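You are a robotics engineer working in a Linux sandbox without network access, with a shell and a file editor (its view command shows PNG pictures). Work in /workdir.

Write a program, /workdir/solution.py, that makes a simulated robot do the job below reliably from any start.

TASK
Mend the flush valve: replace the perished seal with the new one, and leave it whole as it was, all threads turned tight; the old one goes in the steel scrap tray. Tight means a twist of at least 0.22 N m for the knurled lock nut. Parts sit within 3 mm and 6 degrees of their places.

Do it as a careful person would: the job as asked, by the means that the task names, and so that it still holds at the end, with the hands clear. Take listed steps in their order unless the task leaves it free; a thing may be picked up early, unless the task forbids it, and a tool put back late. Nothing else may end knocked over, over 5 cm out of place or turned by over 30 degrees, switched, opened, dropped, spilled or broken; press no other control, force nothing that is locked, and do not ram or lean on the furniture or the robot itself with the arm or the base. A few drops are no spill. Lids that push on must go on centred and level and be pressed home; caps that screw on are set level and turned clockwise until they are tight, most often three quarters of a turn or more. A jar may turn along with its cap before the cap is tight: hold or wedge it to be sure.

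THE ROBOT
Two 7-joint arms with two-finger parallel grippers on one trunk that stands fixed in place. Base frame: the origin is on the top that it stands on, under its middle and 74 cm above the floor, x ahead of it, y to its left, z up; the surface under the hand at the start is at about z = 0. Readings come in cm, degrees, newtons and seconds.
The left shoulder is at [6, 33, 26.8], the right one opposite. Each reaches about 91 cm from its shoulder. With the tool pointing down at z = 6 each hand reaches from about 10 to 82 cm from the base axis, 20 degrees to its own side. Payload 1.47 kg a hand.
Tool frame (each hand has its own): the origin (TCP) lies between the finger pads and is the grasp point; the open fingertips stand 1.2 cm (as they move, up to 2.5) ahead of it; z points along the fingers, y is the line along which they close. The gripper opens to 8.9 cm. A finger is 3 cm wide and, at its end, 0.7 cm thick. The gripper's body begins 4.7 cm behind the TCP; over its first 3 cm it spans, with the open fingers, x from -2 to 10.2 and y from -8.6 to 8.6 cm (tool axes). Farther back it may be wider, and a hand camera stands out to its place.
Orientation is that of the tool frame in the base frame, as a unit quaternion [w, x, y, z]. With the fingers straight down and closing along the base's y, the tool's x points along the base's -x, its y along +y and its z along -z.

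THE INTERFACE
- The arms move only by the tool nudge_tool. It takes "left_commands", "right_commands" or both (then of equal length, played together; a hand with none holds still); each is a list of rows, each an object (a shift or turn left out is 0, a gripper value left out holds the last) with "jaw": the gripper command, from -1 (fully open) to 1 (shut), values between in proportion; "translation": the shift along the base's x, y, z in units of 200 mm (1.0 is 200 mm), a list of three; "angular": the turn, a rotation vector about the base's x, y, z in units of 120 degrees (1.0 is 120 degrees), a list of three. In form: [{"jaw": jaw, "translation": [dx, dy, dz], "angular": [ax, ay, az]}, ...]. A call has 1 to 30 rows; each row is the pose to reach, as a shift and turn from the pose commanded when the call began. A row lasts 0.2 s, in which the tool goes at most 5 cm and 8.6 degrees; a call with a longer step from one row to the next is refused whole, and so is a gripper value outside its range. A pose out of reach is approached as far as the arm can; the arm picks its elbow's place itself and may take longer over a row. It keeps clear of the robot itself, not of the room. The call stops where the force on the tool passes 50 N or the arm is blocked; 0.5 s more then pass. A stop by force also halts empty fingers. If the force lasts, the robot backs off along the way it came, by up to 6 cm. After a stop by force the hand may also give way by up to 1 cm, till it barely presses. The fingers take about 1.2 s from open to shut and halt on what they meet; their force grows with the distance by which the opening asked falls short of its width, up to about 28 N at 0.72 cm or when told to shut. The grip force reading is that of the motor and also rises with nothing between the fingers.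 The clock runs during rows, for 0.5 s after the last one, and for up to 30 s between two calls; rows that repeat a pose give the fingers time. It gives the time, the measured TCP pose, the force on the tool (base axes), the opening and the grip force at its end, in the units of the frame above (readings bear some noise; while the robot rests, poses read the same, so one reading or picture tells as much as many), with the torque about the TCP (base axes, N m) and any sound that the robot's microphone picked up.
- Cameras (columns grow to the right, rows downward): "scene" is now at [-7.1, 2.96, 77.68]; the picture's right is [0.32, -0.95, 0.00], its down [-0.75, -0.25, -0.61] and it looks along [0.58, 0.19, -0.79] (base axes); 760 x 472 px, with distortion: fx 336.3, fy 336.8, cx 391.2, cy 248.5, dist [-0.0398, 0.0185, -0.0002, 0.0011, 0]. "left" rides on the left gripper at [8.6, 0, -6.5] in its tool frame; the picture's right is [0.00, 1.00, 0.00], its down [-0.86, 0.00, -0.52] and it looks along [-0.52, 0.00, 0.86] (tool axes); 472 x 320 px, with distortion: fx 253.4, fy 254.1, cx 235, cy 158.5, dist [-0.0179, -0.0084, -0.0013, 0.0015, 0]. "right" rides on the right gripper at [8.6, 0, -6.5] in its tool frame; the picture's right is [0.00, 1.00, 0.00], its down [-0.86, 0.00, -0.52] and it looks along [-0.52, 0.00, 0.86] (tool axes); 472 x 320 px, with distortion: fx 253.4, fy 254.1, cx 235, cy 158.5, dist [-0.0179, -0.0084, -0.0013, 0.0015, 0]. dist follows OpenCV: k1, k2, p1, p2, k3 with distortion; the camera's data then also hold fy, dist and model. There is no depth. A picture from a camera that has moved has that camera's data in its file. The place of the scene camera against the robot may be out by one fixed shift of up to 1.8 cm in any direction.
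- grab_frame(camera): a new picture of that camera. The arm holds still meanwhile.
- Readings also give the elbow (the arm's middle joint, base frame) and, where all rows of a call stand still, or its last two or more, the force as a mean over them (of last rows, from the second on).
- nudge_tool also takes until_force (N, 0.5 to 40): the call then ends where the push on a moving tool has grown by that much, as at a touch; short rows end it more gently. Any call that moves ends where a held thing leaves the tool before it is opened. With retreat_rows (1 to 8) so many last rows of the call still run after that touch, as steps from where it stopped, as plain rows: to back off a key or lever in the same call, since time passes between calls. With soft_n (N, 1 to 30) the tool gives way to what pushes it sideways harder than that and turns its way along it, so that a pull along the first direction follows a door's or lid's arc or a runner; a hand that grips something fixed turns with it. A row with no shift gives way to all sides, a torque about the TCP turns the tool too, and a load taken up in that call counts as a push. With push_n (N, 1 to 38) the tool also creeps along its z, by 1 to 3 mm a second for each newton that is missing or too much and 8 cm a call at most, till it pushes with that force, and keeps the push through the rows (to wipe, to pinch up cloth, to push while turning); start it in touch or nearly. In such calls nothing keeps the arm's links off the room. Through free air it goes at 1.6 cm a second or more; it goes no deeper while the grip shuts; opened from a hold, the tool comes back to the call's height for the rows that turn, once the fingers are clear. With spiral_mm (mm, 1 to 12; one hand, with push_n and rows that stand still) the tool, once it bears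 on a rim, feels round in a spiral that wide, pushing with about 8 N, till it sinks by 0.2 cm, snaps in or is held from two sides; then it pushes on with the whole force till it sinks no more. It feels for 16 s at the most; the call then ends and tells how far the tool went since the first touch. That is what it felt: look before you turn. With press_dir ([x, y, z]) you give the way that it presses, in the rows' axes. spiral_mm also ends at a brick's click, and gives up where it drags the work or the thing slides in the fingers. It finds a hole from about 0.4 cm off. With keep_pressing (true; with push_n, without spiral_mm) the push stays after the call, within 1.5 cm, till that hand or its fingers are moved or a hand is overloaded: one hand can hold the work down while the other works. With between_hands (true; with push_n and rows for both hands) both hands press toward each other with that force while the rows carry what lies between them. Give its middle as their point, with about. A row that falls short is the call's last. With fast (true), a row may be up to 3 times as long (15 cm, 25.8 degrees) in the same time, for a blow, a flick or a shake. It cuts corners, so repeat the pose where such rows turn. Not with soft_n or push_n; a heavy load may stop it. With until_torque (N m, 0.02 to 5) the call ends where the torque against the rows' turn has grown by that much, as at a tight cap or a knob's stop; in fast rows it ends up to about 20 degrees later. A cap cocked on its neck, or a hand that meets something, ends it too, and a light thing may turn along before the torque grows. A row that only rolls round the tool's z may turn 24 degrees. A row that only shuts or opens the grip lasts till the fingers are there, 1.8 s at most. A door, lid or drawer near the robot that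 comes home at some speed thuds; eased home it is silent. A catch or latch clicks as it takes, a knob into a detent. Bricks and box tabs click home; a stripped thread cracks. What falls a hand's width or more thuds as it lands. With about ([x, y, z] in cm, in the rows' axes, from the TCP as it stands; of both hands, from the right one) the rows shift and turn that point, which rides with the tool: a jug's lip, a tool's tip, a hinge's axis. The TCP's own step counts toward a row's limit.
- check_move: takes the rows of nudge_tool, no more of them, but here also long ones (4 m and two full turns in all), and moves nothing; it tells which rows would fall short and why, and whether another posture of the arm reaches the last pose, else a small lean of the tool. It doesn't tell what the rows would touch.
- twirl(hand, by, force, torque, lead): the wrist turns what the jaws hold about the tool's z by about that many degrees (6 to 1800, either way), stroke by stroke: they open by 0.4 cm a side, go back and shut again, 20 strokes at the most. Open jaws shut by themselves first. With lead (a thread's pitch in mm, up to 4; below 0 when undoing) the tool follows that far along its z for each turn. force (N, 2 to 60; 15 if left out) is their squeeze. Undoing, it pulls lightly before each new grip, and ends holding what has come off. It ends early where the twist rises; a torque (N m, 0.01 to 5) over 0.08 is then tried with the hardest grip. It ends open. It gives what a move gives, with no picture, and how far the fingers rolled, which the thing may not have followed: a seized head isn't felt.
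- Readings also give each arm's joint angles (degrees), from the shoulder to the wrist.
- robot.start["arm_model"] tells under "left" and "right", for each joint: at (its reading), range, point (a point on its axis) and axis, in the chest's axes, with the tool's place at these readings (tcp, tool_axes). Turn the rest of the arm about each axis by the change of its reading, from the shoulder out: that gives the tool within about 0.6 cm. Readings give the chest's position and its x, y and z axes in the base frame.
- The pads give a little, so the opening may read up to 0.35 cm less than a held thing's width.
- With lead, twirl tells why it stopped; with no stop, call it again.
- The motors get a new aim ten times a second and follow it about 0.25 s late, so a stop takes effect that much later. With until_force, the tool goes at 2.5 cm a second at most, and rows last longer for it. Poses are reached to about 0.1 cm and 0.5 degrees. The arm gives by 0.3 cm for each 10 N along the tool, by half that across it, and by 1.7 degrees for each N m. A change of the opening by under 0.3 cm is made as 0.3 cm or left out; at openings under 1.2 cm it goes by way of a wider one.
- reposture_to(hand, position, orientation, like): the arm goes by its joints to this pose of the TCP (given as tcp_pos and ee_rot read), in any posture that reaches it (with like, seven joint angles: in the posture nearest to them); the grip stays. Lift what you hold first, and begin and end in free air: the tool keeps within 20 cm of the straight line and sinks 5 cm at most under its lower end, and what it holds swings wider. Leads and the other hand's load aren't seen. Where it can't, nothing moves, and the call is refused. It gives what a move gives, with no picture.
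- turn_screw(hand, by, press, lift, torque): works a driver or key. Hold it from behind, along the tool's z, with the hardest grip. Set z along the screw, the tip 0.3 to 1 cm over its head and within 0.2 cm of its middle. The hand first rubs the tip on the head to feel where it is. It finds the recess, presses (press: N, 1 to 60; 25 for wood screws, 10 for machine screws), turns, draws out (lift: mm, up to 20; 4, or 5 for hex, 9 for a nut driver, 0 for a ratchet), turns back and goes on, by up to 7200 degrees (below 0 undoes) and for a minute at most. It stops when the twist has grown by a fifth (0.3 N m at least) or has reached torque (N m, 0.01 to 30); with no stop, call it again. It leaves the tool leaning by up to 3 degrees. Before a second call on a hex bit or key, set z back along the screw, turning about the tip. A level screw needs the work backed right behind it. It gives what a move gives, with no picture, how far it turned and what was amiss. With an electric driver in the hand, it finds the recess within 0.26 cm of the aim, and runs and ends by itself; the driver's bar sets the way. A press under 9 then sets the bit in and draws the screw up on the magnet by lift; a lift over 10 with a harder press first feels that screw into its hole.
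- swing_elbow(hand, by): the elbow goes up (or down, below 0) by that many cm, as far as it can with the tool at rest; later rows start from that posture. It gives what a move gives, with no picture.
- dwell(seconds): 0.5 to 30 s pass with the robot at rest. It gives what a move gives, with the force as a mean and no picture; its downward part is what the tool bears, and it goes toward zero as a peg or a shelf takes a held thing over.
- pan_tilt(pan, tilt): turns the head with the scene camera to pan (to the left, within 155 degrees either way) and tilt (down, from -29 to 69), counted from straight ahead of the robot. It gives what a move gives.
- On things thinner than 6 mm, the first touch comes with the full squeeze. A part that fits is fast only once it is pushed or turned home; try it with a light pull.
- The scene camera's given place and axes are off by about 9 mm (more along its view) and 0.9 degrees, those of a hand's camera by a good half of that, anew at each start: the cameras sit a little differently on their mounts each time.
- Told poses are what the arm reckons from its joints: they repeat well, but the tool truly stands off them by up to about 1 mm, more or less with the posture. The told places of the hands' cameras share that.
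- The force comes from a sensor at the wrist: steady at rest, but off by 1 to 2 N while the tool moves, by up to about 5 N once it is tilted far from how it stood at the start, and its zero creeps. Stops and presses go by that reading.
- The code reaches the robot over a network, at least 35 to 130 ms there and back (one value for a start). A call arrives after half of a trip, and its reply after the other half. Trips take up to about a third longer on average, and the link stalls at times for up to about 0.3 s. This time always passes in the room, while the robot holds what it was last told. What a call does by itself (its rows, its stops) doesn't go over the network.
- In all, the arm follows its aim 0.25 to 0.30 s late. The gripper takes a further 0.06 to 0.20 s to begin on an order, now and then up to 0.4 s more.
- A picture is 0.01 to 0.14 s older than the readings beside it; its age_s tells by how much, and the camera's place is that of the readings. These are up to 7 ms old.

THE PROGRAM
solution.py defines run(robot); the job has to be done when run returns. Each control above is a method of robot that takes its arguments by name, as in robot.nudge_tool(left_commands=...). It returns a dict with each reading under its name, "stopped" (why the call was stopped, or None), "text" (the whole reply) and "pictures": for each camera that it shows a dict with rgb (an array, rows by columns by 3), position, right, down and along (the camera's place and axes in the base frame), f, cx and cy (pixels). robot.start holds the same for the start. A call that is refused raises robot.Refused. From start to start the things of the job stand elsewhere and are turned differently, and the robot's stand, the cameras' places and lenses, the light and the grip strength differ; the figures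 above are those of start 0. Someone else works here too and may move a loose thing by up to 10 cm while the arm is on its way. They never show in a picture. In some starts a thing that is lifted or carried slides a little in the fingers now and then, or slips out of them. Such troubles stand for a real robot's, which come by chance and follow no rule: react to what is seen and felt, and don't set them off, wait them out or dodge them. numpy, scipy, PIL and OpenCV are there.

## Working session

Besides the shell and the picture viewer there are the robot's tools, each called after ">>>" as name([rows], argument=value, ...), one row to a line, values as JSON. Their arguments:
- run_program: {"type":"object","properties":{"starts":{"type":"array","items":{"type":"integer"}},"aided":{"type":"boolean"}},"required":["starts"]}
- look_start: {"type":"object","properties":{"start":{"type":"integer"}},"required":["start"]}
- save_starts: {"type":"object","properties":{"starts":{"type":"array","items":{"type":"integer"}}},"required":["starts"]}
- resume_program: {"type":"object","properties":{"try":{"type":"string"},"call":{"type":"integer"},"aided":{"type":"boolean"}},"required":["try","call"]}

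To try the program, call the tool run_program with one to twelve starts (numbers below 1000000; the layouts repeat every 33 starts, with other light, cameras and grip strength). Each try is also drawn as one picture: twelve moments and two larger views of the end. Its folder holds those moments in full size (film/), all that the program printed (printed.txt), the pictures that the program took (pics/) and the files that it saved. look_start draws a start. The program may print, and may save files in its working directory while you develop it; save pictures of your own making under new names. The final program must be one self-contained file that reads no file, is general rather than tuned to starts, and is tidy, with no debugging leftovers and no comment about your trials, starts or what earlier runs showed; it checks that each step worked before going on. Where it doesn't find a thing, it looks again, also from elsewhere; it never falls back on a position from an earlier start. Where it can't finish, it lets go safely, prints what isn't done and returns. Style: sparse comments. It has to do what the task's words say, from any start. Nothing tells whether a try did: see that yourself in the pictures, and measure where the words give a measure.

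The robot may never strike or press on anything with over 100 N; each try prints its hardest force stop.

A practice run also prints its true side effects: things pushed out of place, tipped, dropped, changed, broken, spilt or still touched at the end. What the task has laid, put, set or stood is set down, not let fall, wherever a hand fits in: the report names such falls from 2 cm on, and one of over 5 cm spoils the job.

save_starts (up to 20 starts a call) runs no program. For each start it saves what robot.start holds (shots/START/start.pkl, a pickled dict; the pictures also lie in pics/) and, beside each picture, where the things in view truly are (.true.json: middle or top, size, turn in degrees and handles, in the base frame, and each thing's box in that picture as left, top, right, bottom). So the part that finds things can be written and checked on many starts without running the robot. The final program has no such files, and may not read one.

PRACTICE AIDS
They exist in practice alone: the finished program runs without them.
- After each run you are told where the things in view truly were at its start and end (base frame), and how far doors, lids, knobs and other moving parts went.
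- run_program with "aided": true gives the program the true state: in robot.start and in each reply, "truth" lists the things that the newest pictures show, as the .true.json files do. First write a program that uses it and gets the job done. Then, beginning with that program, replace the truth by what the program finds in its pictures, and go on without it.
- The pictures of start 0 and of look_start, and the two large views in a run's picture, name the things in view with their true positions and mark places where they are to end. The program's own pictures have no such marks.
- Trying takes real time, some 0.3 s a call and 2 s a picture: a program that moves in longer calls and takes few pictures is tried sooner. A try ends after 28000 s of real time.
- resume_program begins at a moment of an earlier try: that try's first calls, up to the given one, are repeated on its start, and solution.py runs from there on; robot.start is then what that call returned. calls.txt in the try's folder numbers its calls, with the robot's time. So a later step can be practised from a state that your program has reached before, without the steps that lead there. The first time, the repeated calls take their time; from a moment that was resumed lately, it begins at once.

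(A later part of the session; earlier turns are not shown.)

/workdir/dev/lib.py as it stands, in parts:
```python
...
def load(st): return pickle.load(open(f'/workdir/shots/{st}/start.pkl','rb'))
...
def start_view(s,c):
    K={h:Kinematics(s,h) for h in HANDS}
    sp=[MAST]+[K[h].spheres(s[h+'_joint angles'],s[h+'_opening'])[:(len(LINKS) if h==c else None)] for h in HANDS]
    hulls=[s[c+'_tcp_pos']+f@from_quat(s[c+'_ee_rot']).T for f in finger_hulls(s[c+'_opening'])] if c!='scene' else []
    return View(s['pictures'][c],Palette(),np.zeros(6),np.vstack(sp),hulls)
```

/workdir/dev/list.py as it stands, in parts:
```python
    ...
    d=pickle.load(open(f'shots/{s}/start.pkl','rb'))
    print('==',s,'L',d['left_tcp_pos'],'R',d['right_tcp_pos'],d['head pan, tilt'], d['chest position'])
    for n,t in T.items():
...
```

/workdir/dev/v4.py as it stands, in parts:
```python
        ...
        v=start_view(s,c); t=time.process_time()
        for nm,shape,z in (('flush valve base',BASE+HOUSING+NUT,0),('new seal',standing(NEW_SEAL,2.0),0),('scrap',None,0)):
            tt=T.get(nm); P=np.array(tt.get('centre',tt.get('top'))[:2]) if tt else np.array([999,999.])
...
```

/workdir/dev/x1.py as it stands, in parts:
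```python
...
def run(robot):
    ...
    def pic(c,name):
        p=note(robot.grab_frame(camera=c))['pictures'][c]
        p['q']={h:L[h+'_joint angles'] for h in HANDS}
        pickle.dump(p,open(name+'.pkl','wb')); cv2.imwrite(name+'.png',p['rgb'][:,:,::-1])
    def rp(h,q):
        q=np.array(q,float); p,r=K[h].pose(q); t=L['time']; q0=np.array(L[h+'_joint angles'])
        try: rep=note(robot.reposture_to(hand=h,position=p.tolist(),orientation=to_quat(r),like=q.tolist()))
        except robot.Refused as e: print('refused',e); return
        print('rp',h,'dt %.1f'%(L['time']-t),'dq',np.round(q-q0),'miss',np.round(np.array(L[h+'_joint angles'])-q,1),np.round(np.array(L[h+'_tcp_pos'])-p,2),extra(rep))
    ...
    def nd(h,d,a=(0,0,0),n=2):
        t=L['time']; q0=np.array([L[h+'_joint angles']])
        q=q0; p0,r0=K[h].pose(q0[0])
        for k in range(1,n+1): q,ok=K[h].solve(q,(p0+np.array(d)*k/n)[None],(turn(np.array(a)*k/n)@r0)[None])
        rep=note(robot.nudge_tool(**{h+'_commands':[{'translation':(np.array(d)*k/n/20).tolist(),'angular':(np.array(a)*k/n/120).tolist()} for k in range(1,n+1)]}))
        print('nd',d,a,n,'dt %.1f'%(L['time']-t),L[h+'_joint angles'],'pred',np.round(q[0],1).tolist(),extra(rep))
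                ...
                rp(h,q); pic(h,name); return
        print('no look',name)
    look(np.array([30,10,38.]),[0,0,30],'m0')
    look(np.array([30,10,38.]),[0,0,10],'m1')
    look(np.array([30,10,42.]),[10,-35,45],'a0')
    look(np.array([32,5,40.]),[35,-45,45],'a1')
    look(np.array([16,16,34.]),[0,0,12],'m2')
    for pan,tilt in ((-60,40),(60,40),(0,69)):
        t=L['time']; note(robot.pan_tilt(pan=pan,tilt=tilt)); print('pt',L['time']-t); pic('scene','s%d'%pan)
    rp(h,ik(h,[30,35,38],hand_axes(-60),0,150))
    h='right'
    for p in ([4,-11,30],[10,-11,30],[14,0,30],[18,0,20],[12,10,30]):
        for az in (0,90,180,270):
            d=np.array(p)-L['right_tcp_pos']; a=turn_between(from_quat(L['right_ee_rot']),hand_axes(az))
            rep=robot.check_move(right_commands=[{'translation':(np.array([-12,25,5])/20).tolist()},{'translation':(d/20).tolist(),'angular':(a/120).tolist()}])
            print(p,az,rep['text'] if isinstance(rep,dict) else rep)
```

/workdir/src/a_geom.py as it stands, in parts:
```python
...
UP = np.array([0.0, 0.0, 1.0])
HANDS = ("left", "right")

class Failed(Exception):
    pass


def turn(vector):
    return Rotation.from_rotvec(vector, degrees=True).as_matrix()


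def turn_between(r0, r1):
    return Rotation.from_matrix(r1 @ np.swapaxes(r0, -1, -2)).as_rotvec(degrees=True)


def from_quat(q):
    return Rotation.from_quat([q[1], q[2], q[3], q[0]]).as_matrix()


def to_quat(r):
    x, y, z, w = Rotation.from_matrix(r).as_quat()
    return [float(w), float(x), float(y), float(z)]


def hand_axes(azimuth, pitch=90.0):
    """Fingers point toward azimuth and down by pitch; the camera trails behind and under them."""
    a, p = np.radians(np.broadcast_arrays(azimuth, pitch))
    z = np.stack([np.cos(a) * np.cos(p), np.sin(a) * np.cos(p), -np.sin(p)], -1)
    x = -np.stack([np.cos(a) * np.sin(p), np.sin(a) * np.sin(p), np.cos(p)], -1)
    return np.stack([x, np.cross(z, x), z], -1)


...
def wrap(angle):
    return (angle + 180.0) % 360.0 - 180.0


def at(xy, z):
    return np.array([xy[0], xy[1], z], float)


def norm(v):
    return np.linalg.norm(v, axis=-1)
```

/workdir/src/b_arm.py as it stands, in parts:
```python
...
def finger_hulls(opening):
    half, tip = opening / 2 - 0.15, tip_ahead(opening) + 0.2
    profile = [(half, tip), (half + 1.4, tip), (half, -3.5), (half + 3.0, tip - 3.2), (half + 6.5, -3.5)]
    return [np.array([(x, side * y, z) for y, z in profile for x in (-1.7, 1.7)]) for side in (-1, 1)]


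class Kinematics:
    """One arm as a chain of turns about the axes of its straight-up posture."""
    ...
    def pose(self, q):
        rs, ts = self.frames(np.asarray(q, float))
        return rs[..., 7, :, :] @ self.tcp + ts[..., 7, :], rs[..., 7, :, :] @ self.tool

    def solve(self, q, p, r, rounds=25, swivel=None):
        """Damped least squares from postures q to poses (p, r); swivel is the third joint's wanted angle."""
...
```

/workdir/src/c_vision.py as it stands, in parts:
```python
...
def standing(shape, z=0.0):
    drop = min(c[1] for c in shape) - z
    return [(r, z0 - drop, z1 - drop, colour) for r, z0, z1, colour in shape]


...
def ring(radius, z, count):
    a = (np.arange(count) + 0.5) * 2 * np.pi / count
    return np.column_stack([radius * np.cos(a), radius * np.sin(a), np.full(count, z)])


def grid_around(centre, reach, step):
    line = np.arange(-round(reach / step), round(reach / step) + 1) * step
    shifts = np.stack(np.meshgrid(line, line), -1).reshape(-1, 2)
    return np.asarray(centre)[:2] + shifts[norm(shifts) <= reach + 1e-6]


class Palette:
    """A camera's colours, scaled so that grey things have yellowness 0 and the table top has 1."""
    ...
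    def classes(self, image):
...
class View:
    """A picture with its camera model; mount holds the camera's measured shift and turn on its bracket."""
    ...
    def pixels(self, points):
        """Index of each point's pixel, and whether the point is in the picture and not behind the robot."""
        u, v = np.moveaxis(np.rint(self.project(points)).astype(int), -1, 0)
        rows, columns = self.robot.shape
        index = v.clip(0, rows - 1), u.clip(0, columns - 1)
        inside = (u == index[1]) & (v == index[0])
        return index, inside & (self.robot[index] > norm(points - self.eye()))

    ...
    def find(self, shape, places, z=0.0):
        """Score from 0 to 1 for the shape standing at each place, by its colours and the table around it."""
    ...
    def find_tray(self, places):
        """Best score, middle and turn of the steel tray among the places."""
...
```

View /tmp/m.png

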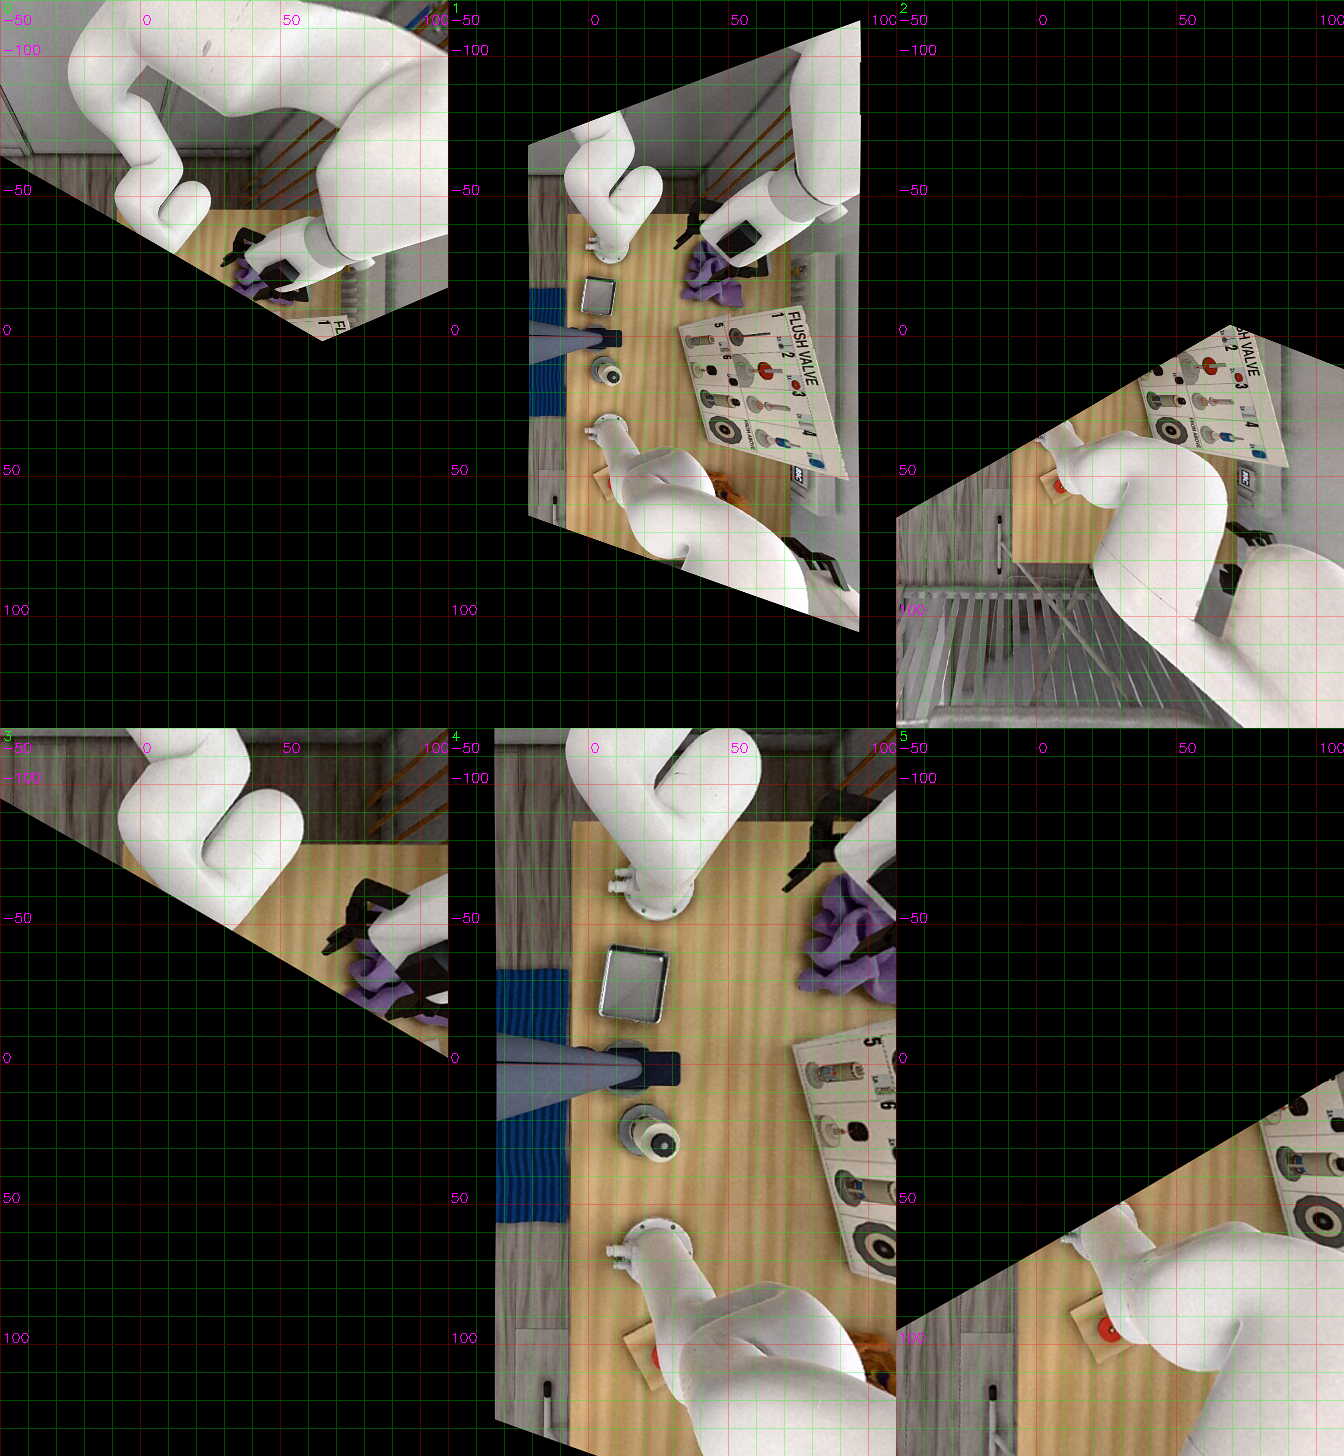

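```bash
cd /workdir; cat > src/d_room.py <<'E'


class Thing:
    def __init__(self, name, shape, place=None):
        self.name, self.shape, self.place = name, shape, place

    @property
    def top(self):
        return max(c[2] for c in self.shape)

    @property
    def bottom(self):
        return min(c[1] for c in self.shape)

    @property
    def radius(self):
        return max(c[0] for c in self.shape)

    def gap(self, spheres):
        out = norm(spheres[..., :2] - self.place)
        gaps = [np.hypot(np.maximum(out - r, 0), np.maximum(spheres[..., 2] - z1, 0)) for r, _, z1, _ in self.shape]
        return np.min(gaps, 0) - spheres[..., 3]


def disc(radius):
    line = np.arange(-int(radius), int(radius) + 1)
    return np.hypot(*np.meshgrid(line, line)) <= radius


class Room:
    """The table's outline, and a height map of all on it that the hand cameras haven't seen to be bare top."""

    CELL, LAYERS = 1.5, 19

    def __init__(self):
        self.cells = np.stack(np.meshgrid(np.arange(-81, 120, self.CELL), np.arange(-120, 120, self.CELL),
                                          indexing="ij"), -1)
        self.wood = np.zeros(self.cells.shape[:2], bool)
        self.looked = np.zeros_like(self.wood)
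        self.known = np.zeros_like(self.wood)
        self.empty = np.zeros(self.wood.shape + (self.LAYERS,), bool)
        self.centre, self.sides, self.half = np.zeros(2), np.eye(2), np.array([30.0, 45.0])
        self.distance = None

    def floor_points(self, mask):
        return np.column_stack([self.cells[mask], np.zeros(mask.sum())])

    def outline(self, views):
        everywhere = np.ones_like(self.wood)
        for view in views:
            index, seen = view.pixels(self.floor_points(everywhere))
            self.wood |= (view.classes["wood"][index] & seen).reshape(self.wood.shape)
        labels, count = ndimage.label(ndimage.binary_dilation(ndimage.binary_opening(self.wood, disc(2)), disc(3)))
        near = np.bincount(labels[norm(self.cells) < 45], minlength=count + 1)[1:]
        if not near.any():
            raise Failed("the table top can't be seen")
        top = self.wood & (labels == near.argmax() + 1)
        centre, size, angle = cv2.minAreaRect(self.cells[top].astype(np.float32))
        self.centre, self.half, self.sides = np.array(centre), np.array(size) / 2, turn(angle * UP)[:2, :2]

    def beyond(self, points):
        return (np.abs((points[..., :2] - self.centre) @ self.sides) - self.half).max(-1)

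    def carve(self, view):
        todo = (self.beyond(self.cells) < 4) & ~self.empty.all(-1)
        points = self.floor_points(todo)[:, None] + np.arange(self.LAYERS)[:, None] * self.CELL * UP
        index, seen = view.pixels(points)
        rays = view.eye() - points
        seen &= rays[..., 2] > 0.5 * norm(rays)
        wood = cv2.morphologyEx(view.classes["wood"].astype(np.uint8), cv2.MORPH_OPEN, np.ones((5, 5), np.uint8))
        self.empty[todo] |= seen & (wood[index] > 0)
        self.looked[todo] |= seen[:, 0] & (rays[:, 0, 2] > 0.7 * norm(rays[:, 0]))

    def explain(self, place, radius):
        self.known |= norm(self.cells - place[:2]) < radius

    def unclear(self):
        return (self.beyond(self.cells) < -2) & ~self.empty[..., 0] & ~self.known

    def settle(self):
        unclear = self.unclear()
        solid = unclear & ndimage.binary_dilation(ndimage.binary_opening(unclear, disc(1.5)), disc(1.5))
        solid |= ndimage.binary_closing(solid, disc(2)) & ~self.known
        layers = np.where(self.empty.all(-1), 0, self.LAYERS - np.argmin(self.empty[..., ::-1], -1))
        self.height = layers * solid
        self.distance = self.CELL * (ndimage.distance_transform_edt(
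            np.arange(self.LAYERS + 8) >= self.height[..., None]).astype(np.float32) - 0.5)
        self.bare = self.CELL * ndimage.distance_transform_edt(self.empty[..., 0] & ~solid)

    def gap(self, spheres):
        index = (spheres[..., :3] - at(self.cells[0, 0], self.CELL / 2)) / self.CELL
        above = self.CELL * np.maximum(index[..., 2] - self.distance.shape[2] + 1, 0)
        return ndimage.map_coordinates(self.distance, np.moveaxis(index, -1, 0), order=1, mode="nearest") \
            + above - spheres[..., 3]
E
cat > src/e_rig.py <<'E'


def sphere_gap(a, b):
    """Least gap from any sphere of a (..., m, 4) to any of b (..., n, 4)."""
    square = (a[..., :3] ** 2).sum(-1)[..., None] + (b[..., :3] ** 2).sum(-1)[..., None, :] \
        - 2 * a[..., :3] @ np.swapaxes(b[..., :3], -1, -2)
    return (np.sqrt(np.maximum(square, 0)) - a[..., 3, None] - b[..., None, :, 3]).min((-1, -2))


def heading(azimuth):
    a = np.radians(azimuth)
    return np.stack([np.cos(a), np.sin(a), 0 * a], -1)


class Way:
    """A checked run of hand poses at one azimuth, with the postures that the arm will take."""

    def __init__(self, azimuth, postures, cost):
        self.azimuth, self.postures, self.cost = azimuth, postures, cost


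class Rig:
    """Readings, pictures, straight moves and planned travel of both arms."""

    def __init__(self, robot):
        self.robot, self.state = robot, dict(robot.start)
        self.arms = {hand: Kinematics(robot.start, hand) for hand in HANDS}
        self.palettes = {camera: Palette() for camera in HANDS + ("scene",)}
        self.mounts = {camera: np.zeros(6) for camera in self.palettes}
        self.room, self.things = Room(), []
        self.hand, self.load = "left", None
        self.random = np.random.default_rng(0)

    def call(self, control, **arguments):
        reply = getattr(self.robot, control)(**arguments)
        self.state.update(reply)
        return reply

    def read(self, name, hand=None):
        return np.array(self.state[f"{hand or self.hand}_{name}"], float)

    def position(self, hand=None):
        return self.read("tcp_pos", hand)

    def axes(self, hand=None):
        return from_quat(self.read("ee_rot", hand))

    def posture(self, hand=None):
        return self.read("joint angles", hand)

    def opening(self, hand=None):
        return float(self.read("opening", hand))

    def push(self):
        return self.read("force")[2]

    def body(self, hand):
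        return self.arms[hand].spheres(self.posture(hand), self.opening(hand))

    def other(self):
        return HANDS[1 - HANDS.index(self.hand)]

    def view(self, camera, picture):
        spheres = [MAST[:-2]] + [self.body(hand)[:len(LINKS) if hand == camera else None] for hand in HANDS]
        hulls = []
        if camera != "scene":
            hulls = finger_hulls(self.opening(camera))
            if self.load and camera == self.hand:
                hulls += self.load.hulls()
            hulls = [self.position(camera) + hull @ self.axes(camera).T for hull in hulls]
        return View(picture, self.palettes[camera], self.mounts[camera], np.vstack(spheres), hulls)

    def look(self, camera=None):
        camera = camera or self.hand
        return self.view(camera, self.call("grab_frame", camera=camera)["pictures"][camera])

    def rows(self, rows, **options):
        """Plays (shift, turn, opening or None) rows; tells whether the call was stopped."""
        commands = []
        for shift, rotation, width in rows:
            commands.append({"translation": (np.ones(3) * shift / 20).tolist(),
                             "angular": (np.ones(3) * rotation / 120).tolist()})
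            if width is not None:
                commands[-1]["jaw"] = float(np.clip(1 - 2 * width / 8.9, -1, 1))
        return bool(self.call("nudge_tool", **{self.hand + "_commands": commands}, **options)["stopped"])

    def grip(self, width):
        self.rows([(0, 0, width)])

    def move(self, position, axes=None, width=None, step=4.0, **options):
        shift = position - self.position()
        rotation = np.zeros(3) if axes is None else turn_between(self.axes(), axes)
        count = int(np.clip(np.ceil(max(norm(shift) / step, norm(rotation) / 8.0)), 1, 30))
        return self.rows([(shift * k / count, rotation * k / count, width) for k in range(1, count + 1)], **options)

    def clearance(self, q, opening, skip=(), alone=False):
        """For each posture the least room to spare, and how far the arm stands out over the table's edge."""
        arm = self.arms[self.hand]
        spheres = arm.spheres(q, opening)
        moving, outer = spheres[..., 5:, :], spheres[..., 17:, :]
        lowest = (moving[..., :-4, 2] - moving[..., :-4, 3]).min(-1)
        if self.load:
            p, r = arm.pose(q)
            held = self.load.spheres()
            centres = p[..., None, :] + held[:, :3] @ np.swapaxes(r, -1, -2)
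            held = np.concatenate([centres, np.broadcast_to(held[:, 3:], centres.shape[:-1] + (1,))], -1)
            moving, outer = np.concatenate([moving, held], -2), np.concatenate([outer, held], -2)
        overhang = (self.room.beyond(moving) + moving[..., 3]).max(-1)
        gaps = [8 * lowest, 28 - overhang, self.room.gap(moving).min(-1) - 1.0,
                np.minimum(q - arm.low, arm.high - q).min(-1) - 4,
                sphere_gap(moving, MAST) - 1.2, sphere_gap(outer, spheres[..., :9, :]) - 0.8,
                sphere_gap(moving, self.body(self.other())[:5 if alone else None]) - 3.0]
        gaps += [thing.gap(moving).min(-1) - 0.8 for thing in self.things if thing not in skip]
        return np.min(gaps, 0), overhang

    def reach(self, points, axes):
        """Postures for the poses, with the elbow upright and swung to either side: (pose numbers, postures)."""
        arm = self.arms[self.hand]
        wrist = points - 24.7 * axes[..., 2] - arm.shoulder
        seeds = np.tile([0.0, -10, 0, 110, 0, 80, 0], (len(points), 1))
        seeds[:, 0] = arm.side * np.degrees(np.arctan2(wrist[:, 1], wrist[:, 0]))
        seeds[:, 6] = turn_between(np.swapaxes(axes, 1, 2), np.swapaxes(arm.pose(seeds)[1], 1, 2))[:, 2] * arm.side
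        upright = arm.solve(seeds, points, axes, 14, swivel=0.0)[0]
        swung = np.vstack([upright + [-s, 0, s, 0, 0, 0, 0] for s in (0, -35, 35)])
        q, good = arm.solve(swung, np.tile(points, (3, 1)), np.tile(axes, (3, 1, 1)), 12)
        q[:, 6] = wrap(q[:, 6])
        return np.flatnonzero(good) % len(points), q[good]

    def ways(self, keys, azimuths, opening, skip=(), alone=False):
        """Ways through keys of (point, distance behind it, pitch), cheapest first."""
        arm, azimuths = self.arms[self.hand], np.asarray(azimuths, float)
        keys = np.array([[*point, behind, pitch] for point, behind, pitch in keys])
        steps = [keys[0]]
        for a, b in zip(keys, keys[1:]):
            count = int(np.ceil(max(norm(b[:4] - a[:4]) / 4.5, abs(b[4] - a[4]) / 12, 1)))
            steps += list(np.linspace(a, b, count + 1)[1:])
        index, q = self.reach(steps[0][:3] - steps[0][3] * heading(azimuths), hand_axes(azimuths, steps[0][4]))
        if not len(index):
            return []
        azimuths, postures, good = azimuths[index], [q], np.ones(len(q), bool)
        for step in steps[1:]:
            q, reached = arm.solve(q, step[:3] - step[3] * heading(azimuths), hand_axes(azimuths, step[4]), 6)
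            good &= reached & (np.abs(q - postures[-1]).max(1) < 35) & (q[:, 3] > 25)
            postures.append(q)
        postures = np.stack(postures, 1)
        gap, overhang = self.clearance(postures, opening, skip, alone)
        cost = 6 * (4 - np.minimum(gap.min(1), 4)) + 0.25 * np.maximum(overhang.max(1) - 8, 0) \
            + np.abs(postures[:, 0] - self.posture()).max(1) / 50 + np.abs(postures[:, 0, 2]) / 20
        return [Way(azimuths[i], postures[i], cost[i]) for i in np.argsort(cost) if good[i] and gap[i].min() > 0]

    def roll_room(self, q, sign, opening, skip, alone=False):
        """How far the hand can roll about the vertical from posture q."""
        arm, postures = self.arms[self.hand], [q[None]]
        p, r = arm.pose(q)
        while len(postures) < 35:
            q, reached = arm.solve(postures[-1], p[None], (turn(sign * 10.0 * len(postures) * UP) @ r)[None], 5)
            if not reached[0] or abs(q[0, 6]) > 171:
                break
            postures.append(q)
        gap = self.clearance(np.vstack(postures), opening, skip, alone)[0]
        return 10.0 * (np.argmax(np.append(gap < min(0, gap[0] - 0.05), True)) - 1)

    def route(self, goal):
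        arm, start, opening = self.arms[self.hand], self.posture(), self.opening()
        ends = np.array([start, goal])
        needed = min(self.clearance(ends, opening)[0].min() - 0.1, 1.5)
        points, axes = arm.pose(ends)

        def passable(route):
            for a, b in zip([start] + route, route):
                line = np.linspace(a, b, int(np.abs(b - a).max() / 3) + 2)
                p, r = arm.pose(line)
                if p[:, 2].min() < min(p[0, 2], p[-1, 2]) - 3 or r[:, 2, 2].max() > -0.5:
                    return False
                if self.clearance(line, opening)[0].min() < needed:
                    return False
            return True

        if passable([goal]):
            return [goal]
        routes, raised = [], ends
        for z in (18, 26, 34, 42, 50):
            lifted, good = arm.solve(raised, np.maximum(points, [-1e3, -1e3, z]), axes, 15)
            raised = np.where(good[:, None], lifted, raised)
            routes += [[raised[0], goal], [raised[1], goal], [raised[0], raised[1], goal]]
        for base in routes[2::3] * 20:
            via = base[0] + self.random.uniform(0.2, 0.8) * (base[1] - base[0]) \
                + self.random.normal(0, [20, 18, 20, 18, 12, 12, 50])
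            routes += [[via, goal], [base[0], via, base[1], goal]]
        routes.sort(key=lambda r: np.abs(np.diff([start] + r, axis=0)).max(1).sum() + 35 * len(r))
        return next((r for r in routes if passable(r)), None)

    def travel(self, goal):
        """Goes to a posture by the joints; tells whether it got there."""
        arm, route = self.arms[self.hand], self.route(goal)
        if route is None:
            return False
        while route:
            start = self.posture()
            p = arm.pose(np.linspace(start, route[0], 9))[0]
            if norm(p - np.linspace(p[0], p[-1], 9)).max() > 17:
                route.insert(0, (start + route[0]) / 2)
                continue
            q = route.pop(0)
            if np.abs(q - start).max() < 0.5:
                continue
            p, r = arm.pose(q)
            try:
                reply = self.call("reposture_to", hand=self.hand, position=p.tolist(), orientation=to_quat(r),
                                  like=q.tolist())
            except self.robot.Refused:
                return False
            self.check_load()
            if reply["stopped"] or norm(self.position() - p) > 1.0:
                return False
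        return True

    def enter(self, ways):
        for way in ways[:6]:
            if self.travel(way.postures[0]):
                return way
        return None

    def check_load(self):
        if self.load and self.opening() < self.load.width - 0.7:
            raise Lost(f"the {self.load.name} slipped out of the fingers")
E
python3 - <<'E'
s=open('/workdir/src/a_geom.py').read()
s=s.replace('''class Failed(Exception):
    pass
''','''class Failed(Exception):
    pass


class Lost(Failed):
    pass
''')
open('/workdir/src/a_geom.py','w').write(s)
E
cat > src/f_survey.py <<'E'


AROUND = np.arange(0.0, 360.0, 15.0)
SURE = 0.82


class Survey(Rig):
    """Finds the valve, the new seal and the tray, and maps what stands around them."""

    def __init__(self, robot):
        super().__init__(robot)
        self.valve = Thing("valve", BASE + OLD_SEAL + TUBE + HOUSING + NUT)
        self.spare = Thing("new seal", standing(NEW_SEAL, 2.0))
        self.tray = Thing("scrap tray", [(np.hypot(*TRAY[:2]), 0.0, TRAY[2], None)])
        self.tray_yaw = 0.0
        self.belief = {self.valve: 0.0, self.spare: 0.0, self.tray: 0.0}

    def table_places(self, step):
        places = grid_around(self.room.centre, norm(self.room.half), step)
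        return places[self.room.beyond(places) < 0]

    def spot(self, view, close):
        """Notes the things that a picture shows; a hand camera's word counts for more than the scene camera's."""
        for thing in self.belief:
            if self.belief[thing] > (1.9 if close else 0.93):
                continue
            places = self.table_places(1.0 if thing is self.tray else 0.5)
            if self.belief[thing] > 0.9:
                places = places[norm(places - thing.place) < 12]
            yaw = self.tray_yaw
            if thing is self.tray:
                score, place, yaw = view.find_tray(places)
            else:
                scores = view.find(BASE + HOUSING + NUT if thing is self.valve else thing.shape, places)
                score, place = scores.max(), places[scores.argmax()]
            belief = score + (close and score > SURE)
            if score > 0.5 and belief > self.belief[thing]:
                thing.place, self.belief[thing], self.tray_yaw = place, belief, yaw

    def chart(self):
        self.room.known[:] = False
        for x, y, _, r in np.vstack([MAST[:4]] + [self.body(hand)[:2] for hand in HANDS]):
            self.room.explain(np.array([x, y]), r + 1.5)
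        for thing, belief in self.belief.items():
            if belief > 1:
                self.room.explain(thing.place, thing.radius + 1.0)
        self.room.settle()

    def raise_hands(self):
        for self.hand in HANDS:
            p = self.position()
            if p[2] < 35:
                self.move(at(p, 36.0))

    def high_postures(self, pitch, azimuths):
        shoulder = self.arms[self.hand].shoulder
        places = np.vstack([shoulder[:2] + ring(r, 0, n)[:, :2] for r, n in ((24, 12), (38, 16), (52, 20))])
        places = places[self.room.beyond(places) < -3]
        points = np.repeat(np.column_stack([places, np.full(len(places), 38.0)]), len(azimuths), 0)
        q = self.reach(points, hand_axes(np.tile(azimuths, len(places)), pitch))[1]
        return q[(np.abs(q[:, 2]) < 3) & (np.abs(q[:, 0]) < 150)]

    def lookouts(self, postures, points, weights):
        """(worth, posture) for this hand: how much of the wanted table its camera would see from there."""
        arm = self.arms[self.hand]
        gap, overhang = self.clearance(postures, self.opening())
        limit = max(self.clearance(self.posture(), self.opening())[1], 12)
        bodies, found = np.vstack([MAST, self.body(self.other())]), []
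        for q in postures[(gap > 1.5) & (overhang <= limit)]:
            p, r = arm.pose(q)
            eye = p + r @ [8.6, 0, -6.5]
            rays = (points - eye) / norm(points - eye)[:, None]
            across, down, along = (rays @ r @ [[0, -0.86, -0.52], [1, 0, 0], [0, -0.52, 0.86]]).T
            seen = (np.abs(across) < 0.85 * along) & (down > -0.58 * along) & (down < 0.2 * along) & (rays[:, 2] < -0.74)
            spheres = np.vstack([bodies, arm.spheres(q, 8.9)[:len(LINKS)]])
            ahead = rays[seen] @ (spheres[:, :3] - eye).T
            hidden = (ahead > 0) & (((spheres[:, :3] - eye) ** 2).sum(1) - ahead ** 2 < (spheres[:, 3] + 0.5) ** 2)
            seconds = 3 + np.abs(q - self.posture()).max() / 50
            area = weights[seen][~hidden.any(1)].sum()
            found.append((area / seconds, area, self.hand, q))
        return found

    def wanted(self):
        """Table cells worth a look, and the worth of each in square centimetres."""
        room = self.room
        unseen = room.unclear() & ~room.looked
        weight = np.full(unseen.shape, 0.0 if min(self.belief.values()) > SURE else 1.0) * ~room.wood
        for thing, belief in self.belief.items():
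            if belief > 0:
                distance = norm(room.cells - thing.place)
                weight += (distance < (24 if thing is self.tray else 33)) * (belief > SURE) + 3.0 * (distance < 7) * (belief < 1)
        unseen[1::2], unseen[:, 1::2] = False, False
        unseen &= weight > 0
        return room.floor_points(unseen), weight[unseen] * (2 * room.CELL) ** 2

    def survey(self):
        views = [(camera, self.view(camera, picture)) for camera, picture in self.robot.start["pictures"].items()]
        self.raise_hands()
        pan = self.state["head pan, tilt"][0]
        for pan in np.array([110, 0, -110]) * (1 if pan > 0 else -1):
            self.call("pan_tilt", pan=float(pan), tilt=58.0 if pan else 48.0)
            views.append(("scene", self.look("scene")))
        self.room.outline([view for camera, view in views if camera == "scene"])
        for camera, view in views:
            self.spot(view, camera != "scene")
            if camera != "scene":
                self.room.carve(view)
        postures = {}
        for self.hand in HANDS:
            postures[self.hand] = self.high_postures(102.0, AROUND[::4])
        for attempt in range(16):
            self.chart()
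            missing = [thing.name for thing, belief in self.belief.items() if belief < SURE]
            points, weights = self.wanted()
            options = []
            for self.hand in HANDS:
                options += [o for o in self.lookouts(postures[self.hand], points, weights) if o[1] > 70]
            if not options and missing:
                self.room.looked[:] = False
                continue
            for _, _, self.hand, q in sorted(options, key=lambda o: -o[0])[:8]:
                postures[self.hand] = postures[self.hand][np.abs(postures[self.hand] - q).max(1) > 1]
                if self.travel(q):
                    view = self.look()
                    self.spot(view, True)
                    self.room.carve(view)
                    break
            else:
                break
        missing = [thing.name for thing, belief in self.belief.items() if belief < SURE]
        if missing:
            raise Failed("not found: " + ", ".join(missing))
        self.chart()
E
```

```text
(no output)
```

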